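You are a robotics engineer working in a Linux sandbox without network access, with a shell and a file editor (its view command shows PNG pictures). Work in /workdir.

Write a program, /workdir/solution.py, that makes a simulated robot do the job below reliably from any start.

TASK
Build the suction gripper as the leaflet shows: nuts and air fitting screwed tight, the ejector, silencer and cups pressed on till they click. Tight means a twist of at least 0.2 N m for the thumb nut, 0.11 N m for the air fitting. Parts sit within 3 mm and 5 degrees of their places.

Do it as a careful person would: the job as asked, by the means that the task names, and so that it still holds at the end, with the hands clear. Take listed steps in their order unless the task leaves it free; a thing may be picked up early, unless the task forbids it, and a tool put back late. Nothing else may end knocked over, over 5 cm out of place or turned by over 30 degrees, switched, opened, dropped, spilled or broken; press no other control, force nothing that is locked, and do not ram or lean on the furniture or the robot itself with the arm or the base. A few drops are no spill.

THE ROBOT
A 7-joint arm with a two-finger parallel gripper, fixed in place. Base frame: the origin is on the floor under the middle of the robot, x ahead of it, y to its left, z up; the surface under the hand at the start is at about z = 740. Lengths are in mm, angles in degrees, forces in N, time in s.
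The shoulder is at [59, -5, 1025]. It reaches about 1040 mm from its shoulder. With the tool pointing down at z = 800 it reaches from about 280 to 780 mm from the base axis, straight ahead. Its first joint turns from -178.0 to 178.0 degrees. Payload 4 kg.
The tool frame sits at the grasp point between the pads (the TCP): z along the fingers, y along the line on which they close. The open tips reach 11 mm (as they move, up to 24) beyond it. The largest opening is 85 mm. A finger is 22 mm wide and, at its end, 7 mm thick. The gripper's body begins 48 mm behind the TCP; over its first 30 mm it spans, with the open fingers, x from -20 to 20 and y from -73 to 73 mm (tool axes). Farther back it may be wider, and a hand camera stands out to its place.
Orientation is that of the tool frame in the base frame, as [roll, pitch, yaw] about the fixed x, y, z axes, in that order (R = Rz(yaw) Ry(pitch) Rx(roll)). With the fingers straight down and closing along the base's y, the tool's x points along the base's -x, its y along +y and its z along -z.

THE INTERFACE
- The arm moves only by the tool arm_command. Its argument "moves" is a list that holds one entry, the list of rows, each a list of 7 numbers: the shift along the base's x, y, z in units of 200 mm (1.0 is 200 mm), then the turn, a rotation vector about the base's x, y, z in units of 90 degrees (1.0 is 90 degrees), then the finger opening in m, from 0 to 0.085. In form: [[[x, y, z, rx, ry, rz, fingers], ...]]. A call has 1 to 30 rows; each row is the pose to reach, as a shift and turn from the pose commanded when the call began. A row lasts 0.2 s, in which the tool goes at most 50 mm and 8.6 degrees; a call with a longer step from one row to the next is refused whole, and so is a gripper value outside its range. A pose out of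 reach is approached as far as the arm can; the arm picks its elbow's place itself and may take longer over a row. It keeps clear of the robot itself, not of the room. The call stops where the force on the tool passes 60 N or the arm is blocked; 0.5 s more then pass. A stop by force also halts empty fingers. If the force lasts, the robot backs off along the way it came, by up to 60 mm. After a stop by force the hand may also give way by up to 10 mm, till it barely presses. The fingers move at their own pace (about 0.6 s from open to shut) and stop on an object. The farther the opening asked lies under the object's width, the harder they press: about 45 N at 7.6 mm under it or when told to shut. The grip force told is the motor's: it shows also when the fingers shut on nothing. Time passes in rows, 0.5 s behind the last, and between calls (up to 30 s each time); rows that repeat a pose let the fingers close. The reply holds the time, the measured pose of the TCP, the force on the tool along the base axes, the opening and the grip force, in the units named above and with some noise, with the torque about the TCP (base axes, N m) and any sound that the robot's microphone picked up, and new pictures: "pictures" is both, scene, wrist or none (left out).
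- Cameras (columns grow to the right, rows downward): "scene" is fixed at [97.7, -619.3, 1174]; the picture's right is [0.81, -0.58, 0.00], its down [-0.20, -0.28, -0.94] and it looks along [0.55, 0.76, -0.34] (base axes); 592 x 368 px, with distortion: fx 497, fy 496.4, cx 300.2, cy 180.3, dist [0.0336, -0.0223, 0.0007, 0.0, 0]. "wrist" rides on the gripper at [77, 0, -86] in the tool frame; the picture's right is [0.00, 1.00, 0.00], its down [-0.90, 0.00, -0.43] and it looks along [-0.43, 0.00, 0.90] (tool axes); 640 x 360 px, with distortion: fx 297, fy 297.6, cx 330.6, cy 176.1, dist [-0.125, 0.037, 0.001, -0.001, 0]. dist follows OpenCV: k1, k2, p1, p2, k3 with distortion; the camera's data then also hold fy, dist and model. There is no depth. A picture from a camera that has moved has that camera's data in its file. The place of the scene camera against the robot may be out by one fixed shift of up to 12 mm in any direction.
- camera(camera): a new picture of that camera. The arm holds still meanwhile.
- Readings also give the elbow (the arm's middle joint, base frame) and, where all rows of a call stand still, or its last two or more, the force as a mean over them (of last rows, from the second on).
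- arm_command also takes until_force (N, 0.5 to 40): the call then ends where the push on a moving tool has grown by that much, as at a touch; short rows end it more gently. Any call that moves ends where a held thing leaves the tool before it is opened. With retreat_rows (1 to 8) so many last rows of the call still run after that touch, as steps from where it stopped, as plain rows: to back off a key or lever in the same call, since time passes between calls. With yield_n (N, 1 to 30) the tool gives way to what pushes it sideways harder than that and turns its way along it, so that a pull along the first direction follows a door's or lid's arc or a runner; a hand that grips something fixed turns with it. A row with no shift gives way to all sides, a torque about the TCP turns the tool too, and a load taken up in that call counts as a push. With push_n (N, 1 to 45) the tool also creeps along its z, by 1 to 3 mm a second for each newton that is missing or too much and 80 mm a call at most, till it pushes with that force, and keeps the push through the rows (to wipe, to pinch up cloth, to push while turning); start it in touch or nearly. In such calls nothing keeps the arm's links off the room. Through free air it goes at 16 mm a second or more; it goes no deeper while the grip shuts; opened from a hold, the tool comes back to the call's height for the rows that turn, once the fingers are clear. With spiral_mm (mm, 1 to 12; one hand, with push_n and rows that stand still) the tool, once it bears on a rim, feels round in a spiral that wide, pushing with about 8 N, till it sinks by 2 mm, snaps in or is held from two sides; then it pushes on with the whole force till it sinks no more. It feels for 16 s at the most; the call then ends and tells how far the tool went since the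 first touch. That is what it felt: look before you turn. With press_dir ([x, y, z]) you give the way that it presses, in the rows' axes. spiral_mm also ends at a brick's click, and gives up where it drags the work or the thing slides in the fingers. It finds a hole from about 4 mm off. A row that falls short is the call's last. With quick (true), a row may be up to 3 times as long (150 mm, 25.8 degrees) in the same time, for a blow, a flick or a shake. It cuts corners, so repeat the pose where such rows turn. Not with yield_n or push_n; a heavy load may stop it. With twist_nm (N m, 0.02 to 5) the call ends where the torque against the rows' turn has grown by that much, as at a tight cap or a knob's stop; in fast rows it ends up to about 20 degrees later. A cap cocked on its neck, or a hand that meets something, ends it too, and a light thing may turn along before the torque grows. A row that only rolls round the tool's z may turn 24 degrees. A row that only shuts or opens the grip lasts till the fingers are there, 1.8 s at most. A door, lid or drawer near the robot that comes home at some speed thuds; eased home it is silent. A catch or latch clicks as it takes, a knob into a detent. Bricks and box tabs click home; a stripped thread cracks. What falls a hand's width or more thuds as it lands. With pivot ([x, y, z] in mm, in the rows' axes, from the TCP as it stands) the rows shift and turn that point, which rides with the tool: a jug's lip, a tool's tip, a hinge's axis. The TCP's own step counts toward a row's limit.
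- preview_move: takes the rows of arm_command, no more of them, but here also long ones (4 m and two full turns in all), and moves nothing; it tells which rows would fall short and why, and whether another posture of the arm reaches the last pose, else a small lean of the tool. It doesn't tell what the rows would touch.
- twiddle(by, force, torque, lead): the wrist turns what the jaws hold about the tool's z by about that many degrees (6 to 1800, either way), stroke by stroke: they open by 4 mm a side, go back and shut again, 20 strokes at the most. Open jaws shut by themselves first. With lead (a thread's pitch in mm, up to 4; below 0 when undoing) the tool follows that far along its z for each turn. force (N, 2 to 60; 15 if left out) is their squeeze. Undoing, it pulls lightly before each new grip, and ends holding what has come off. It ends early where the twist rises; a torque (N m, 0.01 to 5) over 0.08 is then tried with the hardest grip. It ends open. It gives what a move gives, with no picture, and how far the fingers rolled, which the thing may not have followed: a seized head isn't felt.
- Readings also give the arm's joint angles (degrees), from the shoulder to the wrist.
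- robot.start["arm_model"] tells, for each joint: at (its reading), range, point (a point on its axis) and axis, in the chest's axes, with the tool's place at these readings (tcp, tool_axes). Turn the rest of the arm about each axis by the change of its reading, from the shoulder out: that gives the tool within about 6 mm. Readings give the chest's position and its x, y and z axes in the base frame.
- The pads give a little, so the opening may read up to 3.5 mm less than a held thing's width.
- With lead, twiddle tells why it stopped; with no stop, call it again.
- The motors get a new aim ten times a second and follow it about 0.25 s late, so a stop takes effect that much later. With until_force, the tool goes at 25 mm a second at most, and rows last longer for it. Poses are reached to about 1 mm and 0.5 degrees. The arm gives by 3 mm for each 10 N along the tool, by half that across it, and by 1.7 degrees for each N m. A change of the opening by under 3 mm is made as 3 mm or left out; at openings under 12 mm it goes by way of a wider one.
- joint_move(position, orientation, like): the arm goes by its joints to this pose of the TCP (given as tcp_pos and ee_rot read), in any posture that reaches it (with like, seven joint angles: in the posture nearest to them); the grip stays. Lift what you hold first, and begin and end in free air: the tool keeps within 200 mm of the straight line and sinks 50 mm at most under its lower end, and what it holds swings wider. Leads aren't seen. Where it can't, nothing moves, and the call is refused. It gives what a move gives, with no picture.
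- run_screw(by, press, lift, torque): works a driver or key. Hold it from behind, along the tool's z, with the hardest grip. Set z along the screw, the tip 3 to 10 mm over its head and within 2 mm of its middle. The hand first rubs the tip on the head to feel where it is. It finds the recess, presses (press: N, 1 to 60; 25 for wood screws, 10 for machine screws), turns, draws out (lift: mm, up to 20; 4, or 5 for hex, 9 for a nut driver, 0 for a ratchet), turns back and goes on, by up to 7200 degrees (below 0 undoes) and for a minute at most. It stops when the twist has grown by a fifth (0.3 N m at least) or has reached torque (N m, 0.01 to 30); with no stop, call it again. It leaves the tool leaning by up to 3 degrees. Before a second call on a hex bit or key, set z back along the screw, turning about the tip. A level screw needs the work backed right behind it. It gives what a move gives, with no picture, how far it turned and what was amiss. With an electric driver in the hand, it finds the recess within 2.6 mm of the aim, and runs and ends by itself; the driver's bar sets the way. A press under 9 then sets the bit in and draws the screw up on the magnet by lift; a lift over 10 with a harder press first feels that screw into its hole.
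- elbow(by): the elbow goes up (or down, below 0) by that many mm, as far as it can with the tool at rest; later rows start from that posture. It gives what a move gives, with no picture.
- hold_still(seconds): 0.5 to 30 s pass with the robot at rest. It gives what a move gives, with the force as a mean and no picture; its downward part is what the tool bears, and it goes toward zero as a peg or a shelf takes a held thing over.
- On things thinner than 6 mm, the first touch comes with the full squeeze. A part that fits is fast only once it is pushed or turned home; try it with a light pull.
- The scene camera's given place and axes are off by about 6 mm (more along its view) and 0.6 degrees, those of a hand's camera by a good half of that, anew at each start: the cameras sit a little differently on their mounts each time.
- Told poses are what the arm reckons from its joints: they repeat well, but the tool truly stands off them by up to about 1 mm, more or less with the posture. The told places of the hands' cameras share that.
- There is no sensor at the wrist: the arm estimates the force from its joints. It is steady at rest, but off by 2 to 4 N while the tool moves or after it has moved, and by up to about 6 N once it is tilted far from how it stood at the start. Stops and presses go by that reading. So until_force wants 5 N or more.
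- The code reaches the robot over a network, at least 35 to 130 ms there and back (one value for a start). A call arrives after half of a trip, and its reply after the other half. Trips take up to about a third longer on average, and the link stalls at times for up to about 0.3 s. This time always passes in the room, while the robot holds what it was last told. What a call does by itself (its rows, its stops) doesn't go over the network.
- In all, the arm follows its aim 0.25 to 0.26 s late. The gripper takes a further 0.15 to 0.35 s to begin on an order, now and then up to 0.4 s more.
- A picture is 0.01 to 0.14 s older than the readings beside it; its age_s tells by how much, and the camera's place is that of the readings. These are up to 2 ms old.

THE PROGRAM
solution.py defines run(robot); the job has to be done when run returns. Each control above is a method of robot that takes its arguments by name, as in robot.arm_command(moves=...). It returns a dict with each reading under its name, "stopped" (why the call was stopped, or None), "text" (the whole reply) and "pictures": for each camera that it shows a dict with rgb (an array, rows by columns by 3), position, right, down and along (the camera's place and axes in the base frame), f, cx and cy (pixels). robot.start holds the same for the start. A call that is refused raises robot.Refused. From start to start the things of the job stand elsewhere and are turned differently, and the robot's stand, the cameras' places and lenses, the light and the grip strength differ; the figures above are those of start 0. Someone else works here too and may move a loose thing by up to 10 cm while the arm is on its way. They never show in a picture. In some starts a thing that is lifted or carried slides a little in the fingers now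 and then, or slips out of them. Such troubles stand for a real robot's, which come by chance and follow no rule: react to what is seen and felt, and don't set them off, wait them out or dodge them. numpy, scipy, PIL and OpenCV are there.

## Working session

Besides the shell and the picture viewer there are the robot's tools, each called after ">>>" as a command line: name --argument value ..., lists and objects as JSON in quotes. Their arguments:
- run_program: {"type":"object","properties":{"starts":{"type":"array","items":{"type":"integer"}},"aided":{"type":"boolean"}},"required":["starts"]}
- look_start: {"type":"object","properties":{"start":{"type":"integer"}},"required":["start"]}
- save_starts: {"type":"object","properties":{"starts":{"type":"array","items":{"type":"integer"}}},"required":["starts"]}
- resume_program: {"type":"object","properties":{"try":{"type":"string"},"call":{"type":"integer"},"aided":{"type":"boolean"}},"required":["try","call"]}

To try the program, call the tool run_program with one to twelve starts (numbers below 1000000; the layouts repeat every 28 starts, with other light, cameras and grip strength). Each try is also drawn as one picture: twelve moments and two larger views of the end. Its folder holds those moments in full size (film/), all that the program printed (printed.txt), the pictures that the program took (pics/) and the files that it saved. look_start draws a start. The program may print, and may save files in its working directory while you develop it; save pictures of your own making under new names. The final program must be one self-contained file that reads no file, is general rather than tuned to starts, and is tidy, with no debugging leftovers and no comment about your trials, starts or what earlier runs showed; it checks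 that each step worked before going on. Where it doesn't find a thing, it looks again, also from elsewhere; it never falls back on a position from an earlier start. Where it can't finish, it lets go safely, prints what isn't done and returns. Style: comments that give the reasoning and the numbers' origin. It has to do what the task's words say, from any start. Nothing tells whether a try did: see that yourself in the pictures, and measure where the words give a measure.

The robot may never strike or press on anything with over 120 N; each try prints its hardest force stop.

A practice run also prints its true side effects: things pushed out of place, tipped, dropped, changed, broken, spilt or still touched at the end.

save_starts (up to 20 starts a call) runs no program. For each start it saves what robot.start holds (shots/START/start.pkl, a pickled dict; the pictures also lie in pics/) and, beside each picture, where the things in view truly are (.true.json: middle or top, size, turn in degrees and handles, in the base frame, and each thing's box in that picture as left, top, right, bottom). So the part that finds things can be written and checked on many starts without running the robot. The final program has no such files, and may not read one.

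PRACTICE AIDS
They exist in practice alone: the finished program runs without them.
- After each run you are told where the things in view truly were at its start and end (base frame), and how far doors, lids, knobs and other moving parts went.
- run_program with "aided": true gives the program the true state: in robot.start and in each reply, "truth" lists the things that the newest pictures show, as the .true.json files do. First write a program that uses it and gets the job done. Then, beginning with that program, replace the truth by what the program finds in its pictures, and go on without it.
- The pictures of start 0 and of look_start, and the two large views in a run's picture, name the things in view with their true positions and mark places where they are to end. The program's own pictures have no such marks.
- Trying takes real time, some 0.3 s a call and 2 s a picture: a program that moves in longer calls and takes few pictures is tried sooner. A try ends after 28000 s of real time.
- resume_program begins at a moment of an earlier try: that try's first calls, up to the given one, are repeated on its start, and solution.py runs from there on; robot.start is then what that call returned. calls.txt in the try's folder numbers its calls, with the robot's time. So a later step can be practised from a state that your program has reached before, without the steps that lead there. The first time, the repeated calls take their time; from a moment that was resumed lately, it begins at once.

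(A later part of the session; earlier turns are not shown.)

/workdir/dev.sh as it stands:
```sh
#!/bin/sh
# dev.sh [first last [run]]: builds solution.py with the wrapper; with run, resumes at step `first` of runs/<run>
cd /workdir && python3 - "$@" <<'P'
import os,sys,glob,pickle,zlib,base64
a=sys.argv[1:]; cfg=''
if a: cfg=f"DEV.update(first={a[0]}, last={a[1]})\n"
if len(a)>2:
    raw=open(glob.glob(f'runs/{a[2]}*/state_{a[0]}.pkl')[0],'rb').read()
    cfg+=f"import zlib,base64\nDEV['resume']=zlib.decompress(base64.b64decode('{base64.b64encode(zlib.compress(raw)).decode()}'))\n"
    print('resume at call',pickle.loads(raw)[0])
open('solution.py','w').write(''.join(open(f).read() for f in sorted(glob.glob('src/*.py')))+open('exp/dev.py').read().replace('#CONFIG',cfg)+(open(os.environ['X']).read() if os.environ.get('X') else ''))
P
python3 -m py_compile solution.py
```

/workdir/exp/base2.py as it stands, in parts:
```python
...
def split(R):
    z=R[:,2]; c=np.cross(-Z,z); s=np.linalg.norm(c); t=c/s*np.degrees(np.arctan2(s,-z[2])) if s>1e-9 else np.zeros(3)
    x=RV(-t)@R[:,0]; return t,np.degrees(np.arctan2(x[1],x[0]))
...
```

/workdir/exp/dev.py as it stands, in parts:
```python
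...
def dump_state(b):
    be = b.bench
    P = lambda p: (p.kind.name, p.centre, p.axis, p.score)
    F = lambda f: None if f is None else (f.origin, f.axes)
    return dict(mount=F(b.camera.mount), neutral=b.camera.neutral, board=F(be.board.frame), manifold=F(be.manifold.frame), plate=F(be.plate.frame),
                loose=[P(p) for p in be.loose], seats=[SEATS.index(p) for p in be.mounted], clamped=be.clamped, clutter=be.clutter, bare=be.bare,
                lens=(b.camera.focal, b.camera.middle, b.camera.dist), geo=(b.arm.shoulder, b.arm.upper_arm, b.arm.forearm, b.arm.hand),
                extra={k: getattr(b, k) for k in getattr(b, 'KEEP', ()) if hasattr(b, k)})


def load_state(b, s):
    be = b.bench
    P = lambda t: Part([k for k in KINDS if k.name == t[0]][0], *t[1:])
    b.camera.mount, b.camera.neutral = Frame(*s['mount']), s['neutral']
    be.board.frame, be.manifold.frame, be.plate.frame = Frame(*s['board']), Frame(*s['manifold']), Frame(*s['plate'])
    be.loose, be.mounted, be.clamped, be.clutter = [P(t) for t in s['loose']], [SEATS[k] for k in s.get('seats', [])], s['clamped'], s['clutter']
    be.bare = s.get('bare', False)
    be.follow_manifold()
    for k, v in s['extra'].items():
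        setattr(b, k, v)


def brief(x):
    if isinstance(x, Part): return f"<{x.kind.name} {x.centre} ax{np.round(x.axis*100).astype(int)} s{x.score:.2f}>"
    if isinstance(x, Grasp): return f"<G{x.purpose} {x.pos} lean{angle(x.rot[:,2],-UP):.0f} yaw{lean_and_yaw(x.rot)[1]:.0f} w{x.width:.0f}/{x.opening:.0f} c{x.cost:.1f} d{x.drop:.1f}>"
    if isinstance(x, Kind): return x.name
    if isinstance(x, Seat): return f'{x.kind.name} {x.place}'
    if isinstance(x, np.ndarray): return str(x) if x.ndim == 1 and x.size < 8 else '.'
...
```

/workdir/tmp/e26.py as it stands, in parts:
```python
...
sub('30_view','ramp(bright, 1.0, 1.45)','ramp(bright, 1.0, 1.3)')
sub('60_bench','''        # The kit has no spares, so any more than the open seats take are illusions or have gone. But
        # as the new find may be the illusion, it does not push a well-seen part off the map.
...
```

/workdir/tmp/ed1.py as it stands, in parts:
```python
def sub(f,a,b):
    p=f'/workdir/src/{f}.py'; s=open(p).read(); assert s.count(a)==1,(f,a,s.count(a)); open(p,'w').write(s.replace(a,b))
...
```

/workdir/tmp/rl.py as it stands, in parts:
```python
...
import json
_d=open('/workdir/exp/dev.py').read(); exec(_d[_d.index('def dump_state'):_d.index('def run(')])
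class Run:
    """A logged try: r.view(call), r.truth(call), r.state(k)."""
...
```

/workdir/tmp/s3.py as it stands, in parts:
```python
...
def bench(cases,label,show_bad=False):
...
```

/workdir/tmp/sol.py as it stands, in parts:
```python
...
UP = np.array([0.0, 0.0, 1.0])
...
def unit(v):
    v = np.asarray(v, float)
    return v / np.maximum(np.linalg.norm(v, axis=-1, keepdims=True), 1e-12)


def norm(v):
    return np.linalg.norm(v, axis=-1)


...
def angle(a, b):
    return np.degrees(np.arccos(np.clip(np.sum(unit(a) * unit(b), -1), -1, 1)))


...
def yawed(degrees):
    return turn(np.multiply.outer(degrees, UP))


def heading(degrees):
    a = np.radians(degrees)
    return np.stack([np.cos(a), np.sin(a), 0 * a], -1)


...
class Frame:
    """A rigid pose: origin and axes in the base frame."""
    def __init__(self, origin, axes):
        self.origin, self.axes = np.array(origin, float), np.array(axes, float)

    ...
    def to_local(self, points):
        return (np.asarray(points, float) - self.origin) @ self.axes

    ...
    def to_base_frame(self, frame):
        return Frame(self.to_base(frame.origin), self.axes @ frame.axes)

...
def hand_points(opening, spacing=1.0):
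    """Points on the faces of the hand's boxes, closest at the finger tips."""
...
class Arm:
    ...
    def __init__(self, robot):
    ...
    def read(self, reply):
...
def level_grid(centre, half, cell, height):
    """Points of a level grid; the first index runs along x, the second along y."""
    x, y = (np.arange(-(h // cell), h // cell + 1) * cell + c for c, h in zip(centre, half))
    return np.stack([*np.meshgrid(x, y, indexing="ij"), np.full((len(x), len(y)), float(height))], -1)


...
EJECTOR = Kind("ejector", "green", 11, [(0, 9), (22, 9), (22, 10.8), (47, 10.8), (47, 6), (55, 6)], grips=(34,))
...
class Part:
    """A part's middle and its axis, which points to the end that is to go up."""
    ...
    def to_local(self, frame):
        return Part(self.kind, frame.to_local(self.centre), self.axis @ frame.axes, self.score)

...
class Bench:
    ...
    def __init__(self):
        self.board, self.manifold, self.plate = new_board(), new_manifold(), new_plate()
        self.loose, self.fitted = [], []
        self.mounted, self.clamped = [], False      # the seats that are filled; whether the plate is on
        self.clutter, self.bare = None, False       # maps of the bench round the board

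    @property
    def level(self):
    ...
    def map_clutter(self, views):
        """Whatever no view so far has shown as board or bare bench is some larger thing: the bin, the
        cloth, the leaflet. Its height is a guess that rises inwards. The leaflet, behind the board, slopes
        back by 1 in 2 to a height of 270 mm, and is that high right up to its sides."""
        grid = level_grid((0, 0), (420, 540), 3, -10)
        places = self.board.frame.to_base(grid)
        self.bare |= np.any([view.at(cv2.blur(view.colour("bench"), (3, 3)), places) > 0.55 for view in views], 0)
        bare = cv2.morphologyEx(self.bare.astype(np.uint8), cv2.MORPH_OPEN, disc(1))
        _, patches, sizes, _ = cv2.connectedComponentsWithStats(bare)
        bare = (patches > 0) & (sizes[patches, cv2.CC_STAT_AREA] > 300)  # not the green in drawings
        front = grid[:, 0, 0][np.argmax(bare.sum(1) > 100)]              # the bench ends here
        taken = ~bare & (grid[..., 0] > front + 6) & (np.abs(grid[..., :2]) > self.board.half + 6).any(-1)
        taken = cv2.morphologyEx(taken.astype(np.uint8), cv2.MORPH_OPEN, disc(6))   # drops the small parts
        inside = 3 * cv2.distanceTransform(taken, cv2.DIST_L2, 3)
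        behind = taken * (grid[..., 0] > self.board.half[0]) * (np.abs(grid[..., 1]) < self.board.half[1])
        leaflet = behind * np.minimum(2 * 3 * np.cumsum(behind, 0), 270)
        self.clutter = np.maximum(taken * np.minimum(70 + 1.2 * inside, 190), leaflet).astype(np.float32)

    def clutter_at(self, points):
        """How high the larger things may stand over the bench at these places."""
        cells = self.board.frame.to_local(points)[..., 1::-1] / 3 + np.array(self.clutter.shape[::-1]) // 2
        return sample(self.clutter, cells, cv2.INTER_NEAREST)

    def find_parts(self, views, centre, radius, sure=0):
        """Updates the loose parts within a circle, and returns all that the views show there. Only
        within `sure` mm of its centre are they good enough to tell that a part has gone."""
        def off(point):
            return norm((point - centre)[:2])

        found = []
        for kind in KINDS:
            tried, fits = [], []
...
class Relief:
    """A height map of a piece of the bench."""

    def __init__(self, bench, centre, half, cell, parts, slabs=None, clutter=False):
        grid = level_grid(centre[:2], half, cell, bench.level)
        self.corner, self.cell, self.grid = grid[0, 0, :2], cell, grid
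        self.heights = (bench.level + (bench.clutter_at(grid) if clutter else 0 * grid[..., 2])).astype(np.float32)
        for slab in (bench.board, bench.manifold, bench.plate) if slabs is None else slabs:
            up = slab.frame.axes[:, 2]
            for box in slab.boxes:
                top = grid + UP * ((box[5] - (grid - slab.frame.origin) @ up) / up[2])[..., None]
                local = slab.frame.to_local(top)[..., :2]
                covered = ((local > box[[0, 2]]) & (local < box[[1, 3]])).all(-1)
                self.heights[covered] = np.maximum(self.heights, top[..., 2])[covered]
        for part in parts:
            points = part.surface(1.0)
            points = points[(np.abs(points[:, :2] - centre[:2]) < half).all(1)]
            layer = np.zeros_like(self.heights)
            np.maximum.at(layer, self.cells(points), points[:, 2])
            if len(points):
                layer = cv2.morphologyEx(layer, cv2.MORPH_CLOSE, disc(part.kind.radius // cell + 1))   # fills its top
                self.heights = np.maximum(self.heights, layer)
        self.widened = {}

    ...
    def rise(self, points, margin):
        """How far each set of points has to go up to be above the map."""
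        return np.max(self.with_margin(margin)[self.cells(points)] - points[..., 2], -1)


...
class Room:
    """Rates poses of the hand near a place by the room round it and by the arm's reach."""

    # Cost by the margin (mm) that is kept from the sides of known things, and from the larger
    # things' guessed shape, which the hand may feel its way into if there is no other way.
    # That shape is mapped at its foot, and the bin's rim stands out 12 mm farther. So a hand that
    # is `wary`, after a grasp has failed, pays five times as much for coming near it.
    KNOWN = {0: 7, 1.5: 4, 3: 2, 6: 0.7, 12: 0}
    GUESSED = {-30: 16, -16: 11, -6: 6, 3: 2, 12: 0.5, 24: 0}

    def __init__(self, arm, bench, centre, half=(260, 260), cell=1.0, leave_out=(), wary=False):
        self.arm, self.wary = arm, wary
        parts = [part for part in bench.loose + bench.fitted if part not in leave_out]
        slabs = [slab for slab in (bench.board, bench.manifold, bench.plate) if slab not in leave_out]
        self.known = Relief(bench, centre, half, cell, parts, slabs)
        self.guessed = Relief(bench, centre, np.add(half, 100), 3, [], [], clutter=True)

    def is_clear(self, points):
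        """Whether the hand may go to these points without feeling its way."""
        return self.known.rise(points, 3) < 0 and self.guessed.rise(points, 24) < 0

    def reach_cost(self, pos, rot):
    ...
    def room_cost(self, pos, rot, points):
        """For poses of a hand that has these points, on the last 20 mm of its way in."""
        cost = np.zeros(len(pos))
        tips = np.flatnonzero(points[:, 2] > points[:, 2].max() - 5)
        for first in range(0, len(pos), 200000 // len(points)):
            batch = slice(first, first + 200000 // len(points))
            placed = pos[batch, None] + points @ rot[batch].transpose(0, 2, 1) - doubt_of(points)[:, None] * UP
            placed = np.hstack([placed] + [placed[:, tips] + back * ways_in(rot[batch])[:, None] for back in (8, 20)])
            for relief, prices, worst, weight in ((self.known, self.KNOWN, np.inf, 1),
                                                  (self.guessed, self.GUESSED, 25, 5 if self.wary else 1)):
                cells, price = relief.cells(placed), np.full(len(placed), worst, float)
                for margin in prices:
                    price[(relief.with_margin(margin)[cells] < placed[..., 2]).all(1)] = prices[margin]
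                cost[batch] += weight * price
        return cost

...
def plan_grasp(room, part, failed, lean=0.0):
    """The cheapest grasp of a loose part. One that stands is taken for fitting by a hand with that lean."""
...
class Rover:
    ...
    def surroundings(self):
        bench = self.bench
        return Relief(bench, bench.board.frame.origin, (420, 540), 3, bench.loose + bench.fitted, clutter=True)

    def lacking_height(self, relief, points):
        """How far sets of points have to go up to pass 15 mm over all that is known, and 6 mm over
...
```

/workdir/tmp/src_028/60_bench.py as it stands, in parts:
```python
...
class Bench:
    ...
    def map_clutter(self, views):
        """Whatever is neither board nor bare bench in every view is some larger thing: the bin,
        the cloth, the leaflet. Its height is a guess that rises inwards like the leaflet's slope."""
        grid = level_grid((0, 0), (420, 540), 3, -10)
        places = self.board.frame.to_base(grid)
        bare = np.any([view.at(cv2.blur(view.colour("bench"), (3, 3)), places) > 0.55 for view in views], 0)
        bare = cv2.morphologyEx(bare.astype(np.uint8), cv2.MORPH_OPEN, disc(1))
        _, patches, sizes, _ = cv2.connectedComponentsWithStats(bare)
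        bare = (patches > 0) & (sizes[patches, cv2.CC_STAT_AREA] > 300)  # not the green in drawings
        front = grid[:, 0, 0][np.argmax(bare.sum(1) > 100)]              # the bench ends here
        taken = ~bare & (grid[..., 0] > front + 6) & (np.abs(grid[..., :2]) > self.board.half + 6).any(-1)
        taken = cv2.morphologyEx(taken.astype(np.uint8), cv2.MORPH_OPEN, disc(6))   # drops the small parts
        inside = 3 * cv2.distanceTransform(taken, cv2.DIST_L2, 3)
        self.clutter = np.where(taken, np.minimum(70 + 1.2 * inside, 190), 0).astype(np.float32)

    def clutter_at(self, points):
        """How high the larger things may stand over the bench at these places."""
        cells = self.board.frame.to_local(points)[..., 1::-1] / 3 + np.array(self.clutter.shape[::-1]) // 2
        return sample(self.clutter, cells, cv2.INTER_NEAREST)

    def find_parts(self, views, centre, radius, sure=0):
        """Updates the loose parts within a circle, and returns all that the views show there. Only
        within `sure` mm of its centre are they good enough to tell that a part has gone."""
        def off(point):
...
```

```bash
cd /workdir/tmp && cat ed1.py && python3 - <<'E'
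from ed1 import sub
sub('60_bench','''        self.clutter, self.bare = None, False       # maps of the bench round the board
''','''        self.clutter, self.bare = None, False       # maps of the bench round the board
        self.leaflet = None                         # a frame in the middle of its foot
''')
sub('60_bench','''        cloth, the leaflet. Its height is a guess that rises inwards. The leaflet, behind the board, slopes
        back by 1 in 2 to a height of 270 mm, and is that high right up to its sides."""
''','''        cloth, the leaflet. Its height is a guess that rises inwards."""
''')
sub('60_bench','''        behind = taken * (grid[..., 0] > self.board.half[0]) * (np.abs(grid[..., 1]) < self.board.half[1])
        leaflet = behind * np.minimum(2 * 3 * np.cumsum(behind, 0), 270)
        self.clutter = np.maximum(taken * np.minimum(70 + 1.2 * inside, 190), leaflet).astype(np.float32)

''','''        self.clutter = np.where(taken, np.minimum(70 + 1.2 * inside, 190), 0).astype(np.float32)
        # The leaflet's foot is the nearest straight edge behind the board. It is mapped 5 mm too far back.
        edge = grid[np.argmax(taken & (grid[..., 0] > self.board.half[0]), 0), np.arange(grid.shape[1])]
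        edge, yaws = edge[np.abs(edge[:, 1]) < self.board.half[1] + 25], np.arange(-20, 20, 0.5)
        depths = heading(yaws) @ edge.T
        on_foot = np.abs(depths - np.percentile(depths, 25, 1, keepdims=True)) < 3
        k = on_foot.sum(1).argmax()
        self.leaflet = self.board.frame.to_base_frame(Frame(edge[on_foot[k]].mean(0) - [5, 0, 0], yawed(yaws[k])))

''')
sub('60_bench','''    def find_parts(self, views''','''    def leaflet_at(self, points):
        """The leaflet's height: it is an A3 sheet that leans back by 30 degrees on a stand."""
        x, y, _ = np.moveaxis(self.leaflet.to_local(points), -1, 0)
        return np.clip(1.75 * x, 0, 270) * (np.abs(y) < 212)

    def find_parts(self, views''')
sub('60_bench','''    def __init__(self, bench, centre, half, cell, parts, slabs=None, clutter=False):
        grid = level_grid(centre[:2], half, cell, bench.level)
        self.corner, self.cell, self.grid = grid[0, 0, :2], cell, grid
        self.heights = (bench.level + (bench.clutter_at(grid) if clutter else 0 * grid[..., 2])).astype(np.float32)
''','''    def __init__(self, bench, centre, half, cell, parts, slabs=None, larger=()):
        grid = level_grid(centre[:2], half, cell, bench.level)
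        self.corner, self.cell, self.grid = grid[0, 0, :2], cell, grid
        self.heights = np.float32(bench.level + np.max([0 * grid[..., 2], *(height(grid) for height in larger)], 0))
''')
sub('60_bench','''    """A height map of a piece of the bench."""''','''    """A height map of a piece of the bench. `larger` are functions that give the larger things' heights."""''')
sub('70_eyes','''        return Relief(bench, bench.board.frame.origin, (420, 540), 3, bench.loose + bench.fitted, clutter=True)
''','''        return Relief(bench, bench.board.frame.origin, (420, 540), 3, bench.loose + bench.fitted,
                      larger=(bench.clutter_at, bench.leaflet_at))
''')
sub('65_plan','''    KNOWN = {0: 7, 1.5: 4, 3: 2, 6: 0.7, 12: 0}
    GUESSED = {-30: 16, -16: 11, -6: 6, 3: 2, 12: 0.5, 24: 0}
''','''    # The leaflet slides away under a push that is too light to be felt, so touching it is dearest.
    KNOWN = {0: 7, 1.5: 4, 3: 2, 6: 0.7, 12: 0}
    GUESSED = {-30: 16, -16: 11, -6: 6, 3: 2, 12: 0.5, 24: 0}
    LEAFLET = {-21: 45, -9: 30, -3: 18, 0: 9, 3: 3, 6: 0}
''')
sub('65_plan','''        self.guessed = Relief(bench, centre, np.add(half, 100), 3, [], [], clutter=True)
''','''        self.guessed, self.leaflet = (Relief(bench, centre, np.add(half, 100), 3, [], [], [height])
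                                      for height in (bench.clutter_at, bench.leaflet_at))
''')
sub('65_plan','''        return self.known.rise(points, 3) < 0 and self.guessed.rise(points, 24) < 0
''','''        return max(self.known.rise(points, 3), self.guessed.rise(points, 24), self.leaflet.rise(points, 6)) < 0
''')
sub('65_plan','''                                                  (self.guessed, self.GUESSED, 25, 5 if self.wary else 1)):
''','''                                                  (self.guessed, self.GUESSED, 25, 5 if self.wary else 1),
                                                  (self.leaflet, self.LEAFLET, 70, 1)):
''')
E
grep -n "clutter=" ../src/*.py
python3 - <<'E'
s=open('/workdir/exp/dev.py').read()
s=s.replace("clutter=be.clutter, bare=be.bare,","clutter=be.clutter, bare=be.bare, leaflet=F(be.leaflet),")
s=s.replace("""    be.bare = s.get('bare', False)
""","""    be.bare = s.get('bare', False)
    if 'leaflet' in s: be.leaflet = Frame(*s['leaflet'])
    else:
        grid = level_grid((0, 0), (420, 540), 3, -10); taken = be.clutter > 0
        edge = grid[np.argmax(taken & (grid[..., 0] > be.board.half[0]), 0), np.arange(grid.shape[1])]
        edge, yaws = edge[np.abs(edge[:, 1]) < be.board.half[1] + 25], np.arange(-20, 20, 0.5)
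        depths = heading(yaws) @ edge.T
        on_foot = np.abs(depths - np.percentile(depths, 25, 1, keepdims=True)) < 3
        k = on_foot.sum(1).argmax()
        be.leaflet = be.board.frame.to_base_frame(Frame(edge[on_foot[k]].mean(0) - [5, 0, 0], yawed(yaws[k])))
""")
open('/workdir/exp/dev.py','w').write(s)
E
cat > lf2.py <<'E'
import os
os.environ['OMP_NUM_THREADS']=os.environ['OPENBLAS_NUM_THREADS']='1'
from rl import *
import sol
from multiprocessing import Pool
cv2.setNumThreads(1)
O=dict(vars(sol)); exec(open('src_028/60_bench.py').read(),O); exec(open('src_028/65_plan.py').read(),O); O['holds_for']=holds_for
def clearance(F,P):
    q=F.to_local(P); m=(np.abs(q[:,1])<212)&(q[:,2]<270)
    return np.min((q[m,2]/1.75-q[m,0])*0.868) if m.any() else 99
def job(name):
    r=Run(name,1); b=r.bench; F=b.leaflet; out=[f"{int(name.split('start')[1])%28} {b.board.frame.to_local(F.origin)} yaw{F.yaw-b.board.frame.yaw:.1f}"]
    f=lambda g:f"cost{g.cost:.1f} pur{g.purpose} w{g.width:.0f}/{g.opening:.0f} lean{angle(g.rot[:,2],-UP):.0f} roll{g.rot[2,1]:.2f} clear{clearance(F,g.pos+hand_points(g.opening)@g.rot.T):.1f}"
    for p in b.loose:
        if b.board.frame.to_local(p.centre)[0]<60: continue
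        t0=time.time(); a=O['plan_grasp'](O['Room'](r.arm,b,p.centre,leave_out=(p,)),p,[]); t1=time.time()
        g=plan_grasp(Room(r.arm,b,p.centre,leave_out=(p,)),p,[]); t2=time.time()
        if norm(a.pos-g.pos)>0.01 or abs(a.cost-g.cost)>0.01: out.append(f"    {p.kind.name} {F.to_local(p.centre)} ax{p.axis@F.axes}\n        {f(a)} {t1-t0:.1f}s\n        {f(g)} {t2-t1:.1f}s")
    return out
if __name__=='__main__':
    names=sorted(os.path.basename(d) for d in glob.glob('/workdir/runs/0[12]*_*') if os.path.exists(d+'/state_1.pkl') and os.path.exists(d+'/log.pkl') and os.path.basename(d)>='020'); seen={}
    for n in names: seen[int(n.split('start')[1])%28]=n
    with Pool(2) as P:
        for o in P.imap(job,[seen[k] for k in sorted(seen)]): print('\n'.join(o))
E
time python3 lf2.py
```

```text
def sub(f,a,b):
    p=f'/workdir/src/{f}.py'; s=open(p).read(); assert s.count(a)==1,(f,a,s.count(a)); open(p,'w').write(s.replace(a,b))
if __name__=='__main__':
    sub('50_part','''NUT = Kind("thumb nut", "gold", 9, [(0, 13.5), (14, 13.5)], grips=(5.5, 7), holes=[(0, 4), (14, 4)],
           either_end=True, may_drop=6)''','''NUT = Kind("thumb nut", "gold", 9, [(0, 7.5), (4.5, 7.5), (4.5, 13.8), (14, 13.8)], grips=(5.5, 7),
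           holes=[(0, 4.6), (14, 4.1)], may_drop=6)''')
0 [225.31 -61.5  -10.  ] yaw-4.0
1 [202.96  -7.5  -10.  ] yaw-3.5
2 [244.28  40.5  -10.  ] yaw-7.5
3 [221.73  64.5  -10.  ] yaw3.5
4 [212.16  85.5  -10.  ] yaw-1.5
5 [211.49 124.5  -10.  ] yaw-4.5
6 [230.87  46.52 -10.  ] yaw-6.5
7 [226.23 105.   -10.  ] yaw-6.5
8 [230.58  48.   -10.  ] yaw-10.0
9 [217.55 -78.   -10.  ] yaw0.5
    cup [ -41.53 -196.54   14.94] ax[-0. -0.  1.]
        cost3.1 pur0 w32/45 lean0 roll0.00 clear4.1 0.4s
        cost5.4 pur0 w32/45 lean0 roll0.00 clear36.5 0.4s
10 [233.77  31.5  -10.  ] yaw-3.0
    ejector [ -15.83 -186.8    10.82] ax[-0.    1.    0.02]
        cost34.6 pur1 w22/35 lean24 roll0.26 clear-1.1 0.5s
        cost37.6 pur2 w55/66 lean20 roll-0.00 clear9.8 0.7s
11 [227.93 -97.5  -10.  ] yaw7.5
12 [231.72 -19.5  -10.  ] yaw10.0
13 [204.31  58.5  -10.  ] yaw-3.0
14 [243.56 -21.   -10.  ] yaw11.5
15 [234.86  52.5  -10.  ] yaw-9.5
16 [207.48  34.5  -10.  ] yaw0.5
17 [212.43   1.5  -10.  ] yaw-2.0
    ejector [-23.51  29.69  10.92] ax[ 0.5  -0.87  0.  ]
        cost40.8 pur2 w22/35 lean18 roll0.26 clear0.4 0.6s
        cost38.7 pur2 w22/29 lean25 roll0.26 clear6.2 0.6s
    silencer [  -1.95 -222.17   11.65] ax[-0.97  0.23 -0.  ]
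        cost30.9 pur1 w23/36 lean33 roll-0.26 clear-6.7 0.9s
        cost39.8 pur2 w23/36 lean15 roll-0.26 clear8.4 1.1s
18 [231.14 -66.   -10.  ] yaw-0.5
19 [196.05 102.   -10.  ] yaw-0.5
20 [236.57 -34.5  -10.  ] yaw0.5
21 [198.86  22.5  -10.  ] yaw3.0
22 [221.27 -54.   -10.  ] yaw-1.5
23 [228.64 -19.5  -10.  ] yaw3.0
24 [227.27  22.5  -10.  ] yaw4.5
25 [207.31  68.79 -10.  ] yaw-3.5
    air fitting [ -10.63 -189.68   10.83] ax[-0.55  0.84  0.03]
        cost46.2 pur1 w21/34 lean32 roll-0.26 clear-12.5 0.6s
        cost67.7 pur2 w32/43 lean40 roll-0.00 clear-0.9 0.8s
26 [238.16  -7.5  -10.  ] yaw-8.5
27 [241.69  21.   -10.  ] yaw-6.5
real	1m42.103s
user	3m19.174s
sys	0m2.340s
```

```bash
cd /workdir/tmp && ls ../runs/030_start288 | head -30; grep -n "found\|> take\|plan_grasp" ../runs/030_start288/log.txt | cut -c1-260 | head -20
```

```text
calls.txt
film
film.png
log.pkl
log.txt
pics
printed.txt
solution.py
state_13.pkl
state_14.pkl
17:  found 28s <cup [613.2 -99.1 764.9] ax[  0   0 100] s0.51> <cup [523.7 -78.5 764.9] ax[  0   0 100] s0.48> <cup [418.8 -68.7 764.9] ax[  0   0 100] s0.48> <cup [698.   46.5 764.9] ax[  0   0 100] s0.46> <silencer [543.2 278.7 761.9] ax[ 19 -98  -1] s0.42> 
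31:  found 45s <cup [613.4 -98.7 764.9] ax[  0   0 100] s0.54> <cup [419.  -68.7 764.9] ax[  0   0 100] s0.52> <cup [523.8 -78.4 764.9] ax[  0   0 100] s0.51> <cup [698.   46.4 764.9] ax[  0   0 100] s0.48> <ejector [905.5 -31.4 750.7] ax[ 11 -99   1] s0.31> <
32:  < plan_grasp <G2 [894.  -32.6 764.5] lean40 yaw6 w55/66 c55.3 d0.0>
38:  found 1s | gone ejector
43:  found 1s | gone
58:  found 24s <cup [613.  -98.9 764.9] ax[  0   0 100] s0.52> <cup [523.5 -78.4 764.9] ax[  0   0 100] s0.49> <cup [418.9 -68.7 764.9] ax[  0   0 100] s0.47> <cup [697.7  46.4 764.9] ax[  0   0 100] s0.45> <silencer [543.3 278.7 762. ] ax[ 19 -98  -4] s0.44> 
72:  found 41s <cup [613.3 -98.6 764.9] ax[  0   0 100] s0.53> <cup [419.1 -68.8 764.9] ax[  0   0 100] s0.50> <cup [523.7 -78.3 764.9] ax[  0   0 100] s0.50> <cup [697.7  46.5 764.9] ax[  0   0 100] s0.47> <ejector [907.2 -31.2 750.5] ax[   9 -100    2] s0.32
73:  < plan_grasp <G2 [900.6 -31.9 763.9] lean40 yaw5 w55/66 c52.2 d0.0>
79:  found 0s <ejector [906.5 -31.6 750.9] ax[ 11 -99   5] s0.24> | gone ejector
80: < plan_grasp <G2 [899.9 -32.3 764.2] lean40 yaw6 w55/66 c52.8 d0.0>
82: > take <ejector [906.5 -31.6 750.9] ax[ 11 -99   5] s0.24> <G2 [899.9 -32.3 764.2] lean40 yaw6 w55/66 c52.8 d0.0>
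97:  found 0s <ejector [940.4 -37.4 750.8] ax[-21 -98   1] s0.48> | gone ejector
98: < plan_grasp <G2 [933.9 -36.  764.2] lean40 yaw-12 w55/66 c161.1 d0.0>
100: > take <ejector [940.4 -37.4 750.8] ax[-21 -98   1] s0.48> <G2 [933.9 -36.  764.2] lean40 yaw-12 w55/66 c161.1 d0.0>
117:  found 1s <ejector [504.7  11.2 760.9] ax[-26 -97   2] s0.49> | gone ejector
118: < plan_grasp <G1 [502.6   3.3 777.4] lean39 yaw-105 w22/35 c13.0 d0.0>
120: > take <ejector [504.7  11.2 760.9] ax[-26 -97   2] s0.49> <G1 [502.6   3.3 777.4] lean39 yaw-105 w22/35 c13.0 d0.0>
139:  found 1s <ejector [504.2   9.  777.4] ax[  0   0 100] s0.36> | gone ejector
140: < plan_grasp <G0 [504.2   9.  808. ] lean0 yaw-105 w22/35 c0.0 d0.0>
142: > take <ejector [504.2   9.  777.4] ax[  0   0 100] s0.36> <G0 [504.2   9.  808. ] lean0 yaw-105 w22/35 c0.0 d0.0>
```

```bash
cd /workdir && cat src/50_part.py | sed -n 1,120p
```

```text
# ---------------------------------------------------------------- the small parts

# How a contour shows in a picture.
BY_COLOUR, BY_CONTRAST, DARK_INSIDE = 0, 1, 2


class Kind:
    """A turned part. Heights count from the end that goes down.

    spot        radius of the patch of colour that gives it away
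    profile     its outline as (height, radius)
    grips       heights of the finger tips when it is taken for fitting, best first
    coloured    the range of heights that has the colour, the rest being steel
    holes       (height, radius) of dark holes in its ends
    either_end  whether it may go in both ways round
    may_drop    how far it may fall upright without toppling
    give        how far under its widest radius a pad still bears on it
    squash      how much narrower it gets in the full grip
    """

    def __init__(self, name, colour, spot, profile, grips, coloured=(-1, 99), holes=(), either_end=False,
                 may_drop=0.0, give=0.5, squash=0.0):
        self.name, self.colour, self.spot, self.either_end = name, colour, spot, either_end
        self.grips, self.may_drop, self.give, self.squash = grips, may_drop, give, squash
        heights, self.radii = np.array(profile, float).T
        self.length, self.radius = heights[-1], self.radii.max()
        self.heights = heights + 1e-3 * np.arange(len(heights))
        self.coloured, self.holes = coloured, holes
        self.mark = (max(coloured[0], 0) + min(coloured[1], self.length)) / 2
        self.contours = None

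    def radius_at(self, height):
        return np.interp(height, self.heights, self.radii, left=0, right=0)

    def first_hit(self, points, eye):
        """For rays from the eye through the points: whether they meet the part, how far beyond
        the points, and whether that spot is coloured."""
        beyond = np.arange(-self.length - self.radius, self.length + self.radius, 0.5)
        path = points[:, None] + unit(points - eye)[:, None] * beyond[:, None]
        inside = np.hypot(path[..., 0], path[..., 1]) < self.radius_at(path[..., 2])
        first, hit = inside.argmax(1), inside.any(1)
        height = path[np.arange(len(points)), first, 2]
        coloured = hit & (height > self.coloured[0]) & (height < self.coloured[1])
        return hit, np.where(hit, beyond[first], np.inf), coloured

    def contour(self, slant):
        """72 points of the contours seen from 190 mm at `slant` degrees off the axis (towards +y):
        place, outward normal, how the contour shows, and the length that each point stands for."""
        eye = np.array([0, 190 * np.sin(np.radians(slant)), 190 * np.cos(np.radians(slant)) + self.length / 2])
        points, tangents, holes = [], [], []
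        for index, (height, radius) in enumerate([*zip(self.heights, self.radii), *self.holes]):
            for way in heading(np.linspace(0, 360, int(4.2 * radius), endpoint=False)):
                points.append(radius * way + height * UP)
                tangents.append(np.cross(way, UP))
                holes.append(index >= len(self.heights))
        for side in (-1, 1):
            for height in np.arange(0.75, self.length, 1.5):
                points.append([side * self.radius_at(height), 0, height])
                tangents.append([side * (self.radius_at(height + 0.2) - self.radius_at(height - 0.2)), 0, 0.4])
                holes.append(False)
        points, holes = np.array(points), np.array(holes)
        normals = np.cross(unit(tangents), unit(points - eye))
        lengths = 1.5 * norm(normals)
        normals = unit(normals)
        normals[holes] *= np.sign(np.sum(normals * points * [1, 1, 0], -1))[holes, None]
        # Rays just inside and outside each point tell whether it shows, and how.
        hit_in, depth_in, colour_in = self.first_hit(points - 0.4 * normals, eye)
        hit_out, depth_out, colour_out = self.first_hit(points + 0.4 * normals, eye)
        normals[~holes & np.where(colour_in != colour_out, colour_out, hit_out & ~hit_in)] *= -1
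        outer = (hit_in != hit_out) | (colour_in != colour_out)
        in_front = np.minimum(depth_in, depth_out) > -1.5
        corner = in_front & hit_in & hit_out & (np.abs(points[:, 1]) > 0.01) & (np.minimum(depth_in, depth_out) < 1.5)
        shows = np.where(holes, DARK_INSIDE, np.where(colour_in != colour_out, BY_COLOUR, BY_CONTRAST))
        lengths *= np.where(holes, 2.0 * corner, np.where(outer, 1.0, 0.4 * corner))
        picks = np.searchsorted(np.cumsum(lengths), (np.arange(72) + 0.5) / 72 * lengths.sum())
        return points[picks] - self.length / 2 * UP, normals[picks], shows[picks], lengths.sum() / 72

    def evidence(self, view, centres, axes, width):
        """How well a view bears out each of many poses, probing `width` mm to both sides of the
        contours: the sum over the contour's length, and the length that was in sight."""
        if self.contours is None:
            self.contours = [np.array(c, np.float32) for c in zip(*map(self.contour, range(0, 181, 10)))]
        centres, axes = view.eye.to_local(centres), axes @ view.eye.axes
        across = unit(np.cross(axes, centres) + 1e-6)
        frames = np.stack([across, np.cross(axes, across), axes], 1).astype(np.float32)
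        points, normals, shows, length = (c[np.round(angle(axes, -centres) / 10).astype(int)] for c in self.contours)
        points, normals = points @ frames + centres[:, None].astype(np.float32), width * normals @ frames
        maps = view.maps(self.colour)
        inner, outer = (sample(maps, view.camera.pixels(points + side * normals)) for side in (-1, 1))
        colour, shade, bench = np.moveaxis(inner - outer, -1, 0)[:3]
        contrast = np.hypot(shade, bench)
        value = np.select([shows == BY_COLOUR, shows == DARK_INSIDE], [colour, np.tanh(-shade / 2)],
                          np.tanh(contrast) - 0.3 * inner[..., 2])
        seen = inner[..., 3] * outer[..., 3]
        # A stretch without an edge counts against the pose, or the longest contour would always win.
        return length * np.sum(seen * (value - 0.2), 1), length * seen.sum(1)


# The filter measures 16 by 14 mm, but its colour ends 0.4 mm inside that outline. As it is nearly as
# wide as long, that matters for telling whether it stands or lies.
FILTER = Kind("filter", "bronze", 5.5, [(0, 7.6), (13.6, 7.6)], grips=(6, 8), either_end=True, may_drop=6)
STEM = Kind("stem", "gold", 3, [(0, 8.5), (9, 8.5), (9, 11.8), (12, 11.8), (12, 6.2), (47, 6.2), (49, 4), (58, 4)],
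            grips=(24, 32), coloured=(49, 99))
NUT = Kind("thumb nut", "gold", 9, [(0, 7.5), (4.5, 7.5), (4.5, 13.8), (14, 13.8)], grips=(5.5, 7),
           holes=[(0, 4.6), (14, 4.1)], may_drop=6)
FITTING = Kind("air fitting", "red", 4, [(0, 6), (7, 6), (7, 10.7), (28, 10.7), (28, 9), (32, 9)], grips=(20,),
               coloured=(28.2, 99))
EJECTOR = Kind("ejector", "green", 11, [(0, 9), (22, 9), (22, 10.8), (47, 10.8), (47, 6), (55, 6)], grips=(34,))
SILENCER = Kind("silencer", "white", 9, [(0, 11.5), (27, 11.5), (30, 9)], grips=(12, 17), holes=[(0, 6.5)], may_drop=1)
CUP = Kind("cup", "blue", 11, [(0, 8.8), (9, 8.8), (11.5, 13.3), (14.5, 13.3), (16.7, 10), (19, 14.4), (22, 14.4),
                               (24, 10.5), (30, 16)], grips=(12, 17), give=3.0, squash=14.0)
KINDS = [CUP, EJECTOR, NUT, FILTER, FITTING, STEM, SILENCER]


class Part:
    """A part's middle and its axis, which points to the end that is to go up."""

    def __init__(self, kind, centre, axis, score=0.0):
```

```bash
cd /workdir/tmp && cat > lf3.py <<'E'
from lf2 import *
r=Run('030_start288',13); b=r.bench; F=b.leaflet
print(F.origin,F.yaw)
f=lambda g:None if g is None else f"{g.pos} cost{g.cost:.1f} pur{g.purpose} w{g.width:.0f}/{g.opening:.0f} lean{angle(g.rot[:,2],-UP):.0f} roll{g.rot[2,1]:.2f} clear{clearance(F,g.pos+hand_points(g.opening)@g.rot.T):.1f}"
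r0=Run('029_start288',1); b.clutter=r0.bench.clutter
for c,a in (([906.5,-31.6,750.9],[.11,-.99,0]),([940.4,-37.4,750.8],[-.21,-.98,0]),([860,-31.6,750.9],[.11,-.99,0]),([860,-31.6,750.9],[1,0,0])):
    p=Part(EJECTOR,np.array(c),unit(a),.4); print(F.to_local(p.centre))
    print('  ',f(O['plan_grasp'](O['Room'](r.arm,b,p.centre,leave_out=(p,)),p,[])))
    print('  ',f(plan_grasp(Room(r.arm,b,p.centre,leave_out=(p,)),p,[])))
E
python3 lf3.py
```

```text
[791.19 230.58 740.  ] -11.379993728721226
[ 164.77 -234.27   10.99]
   [899.9  -32.33 764.26] cost60.7 pur2 w55/66 lean40 roll0.00 clear-136.1
   [899.9  -32.33 764.26] cost130.7 pur2 w55/66 lean40 roll0.00 clear-136.1
[ 199.15 -233.26   10.89]
   [933.9  -36.01 764.16] cost60.9 pur2 w55/66 lean40 roll0.00 clear-175.6
   [933.9  -36.01 764.16] cost130.9 pur2 w55/66 lean40 roll0.00 clear-175.6
[ 119.19 -243.44   10.99]
   [858.85 -31.73 764.32] cost50.9 pur2 w55/66 lean20 roll0.00 clear-101.4
   [852.67 -15.78 771.57] cost100.0 pur2 w18/31 lean18 roll0.26 clear-106.4
[ 119.19 -243.44   10.99]
   [832.75 -37.35 772.37] cost36.9 pur2 w18/31 lean25 roll-0.26 clear-38.6
   [832.75 -37.35 772.37] cost66.9 pur2 w18/31 lean25 roll-0.26 clear-38.6
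```

```bash
cd /workdir && cp -r src tmp/src_031 && ./dev.sh && awk 'length>120' src/*.py
```

```text
(no output)
```

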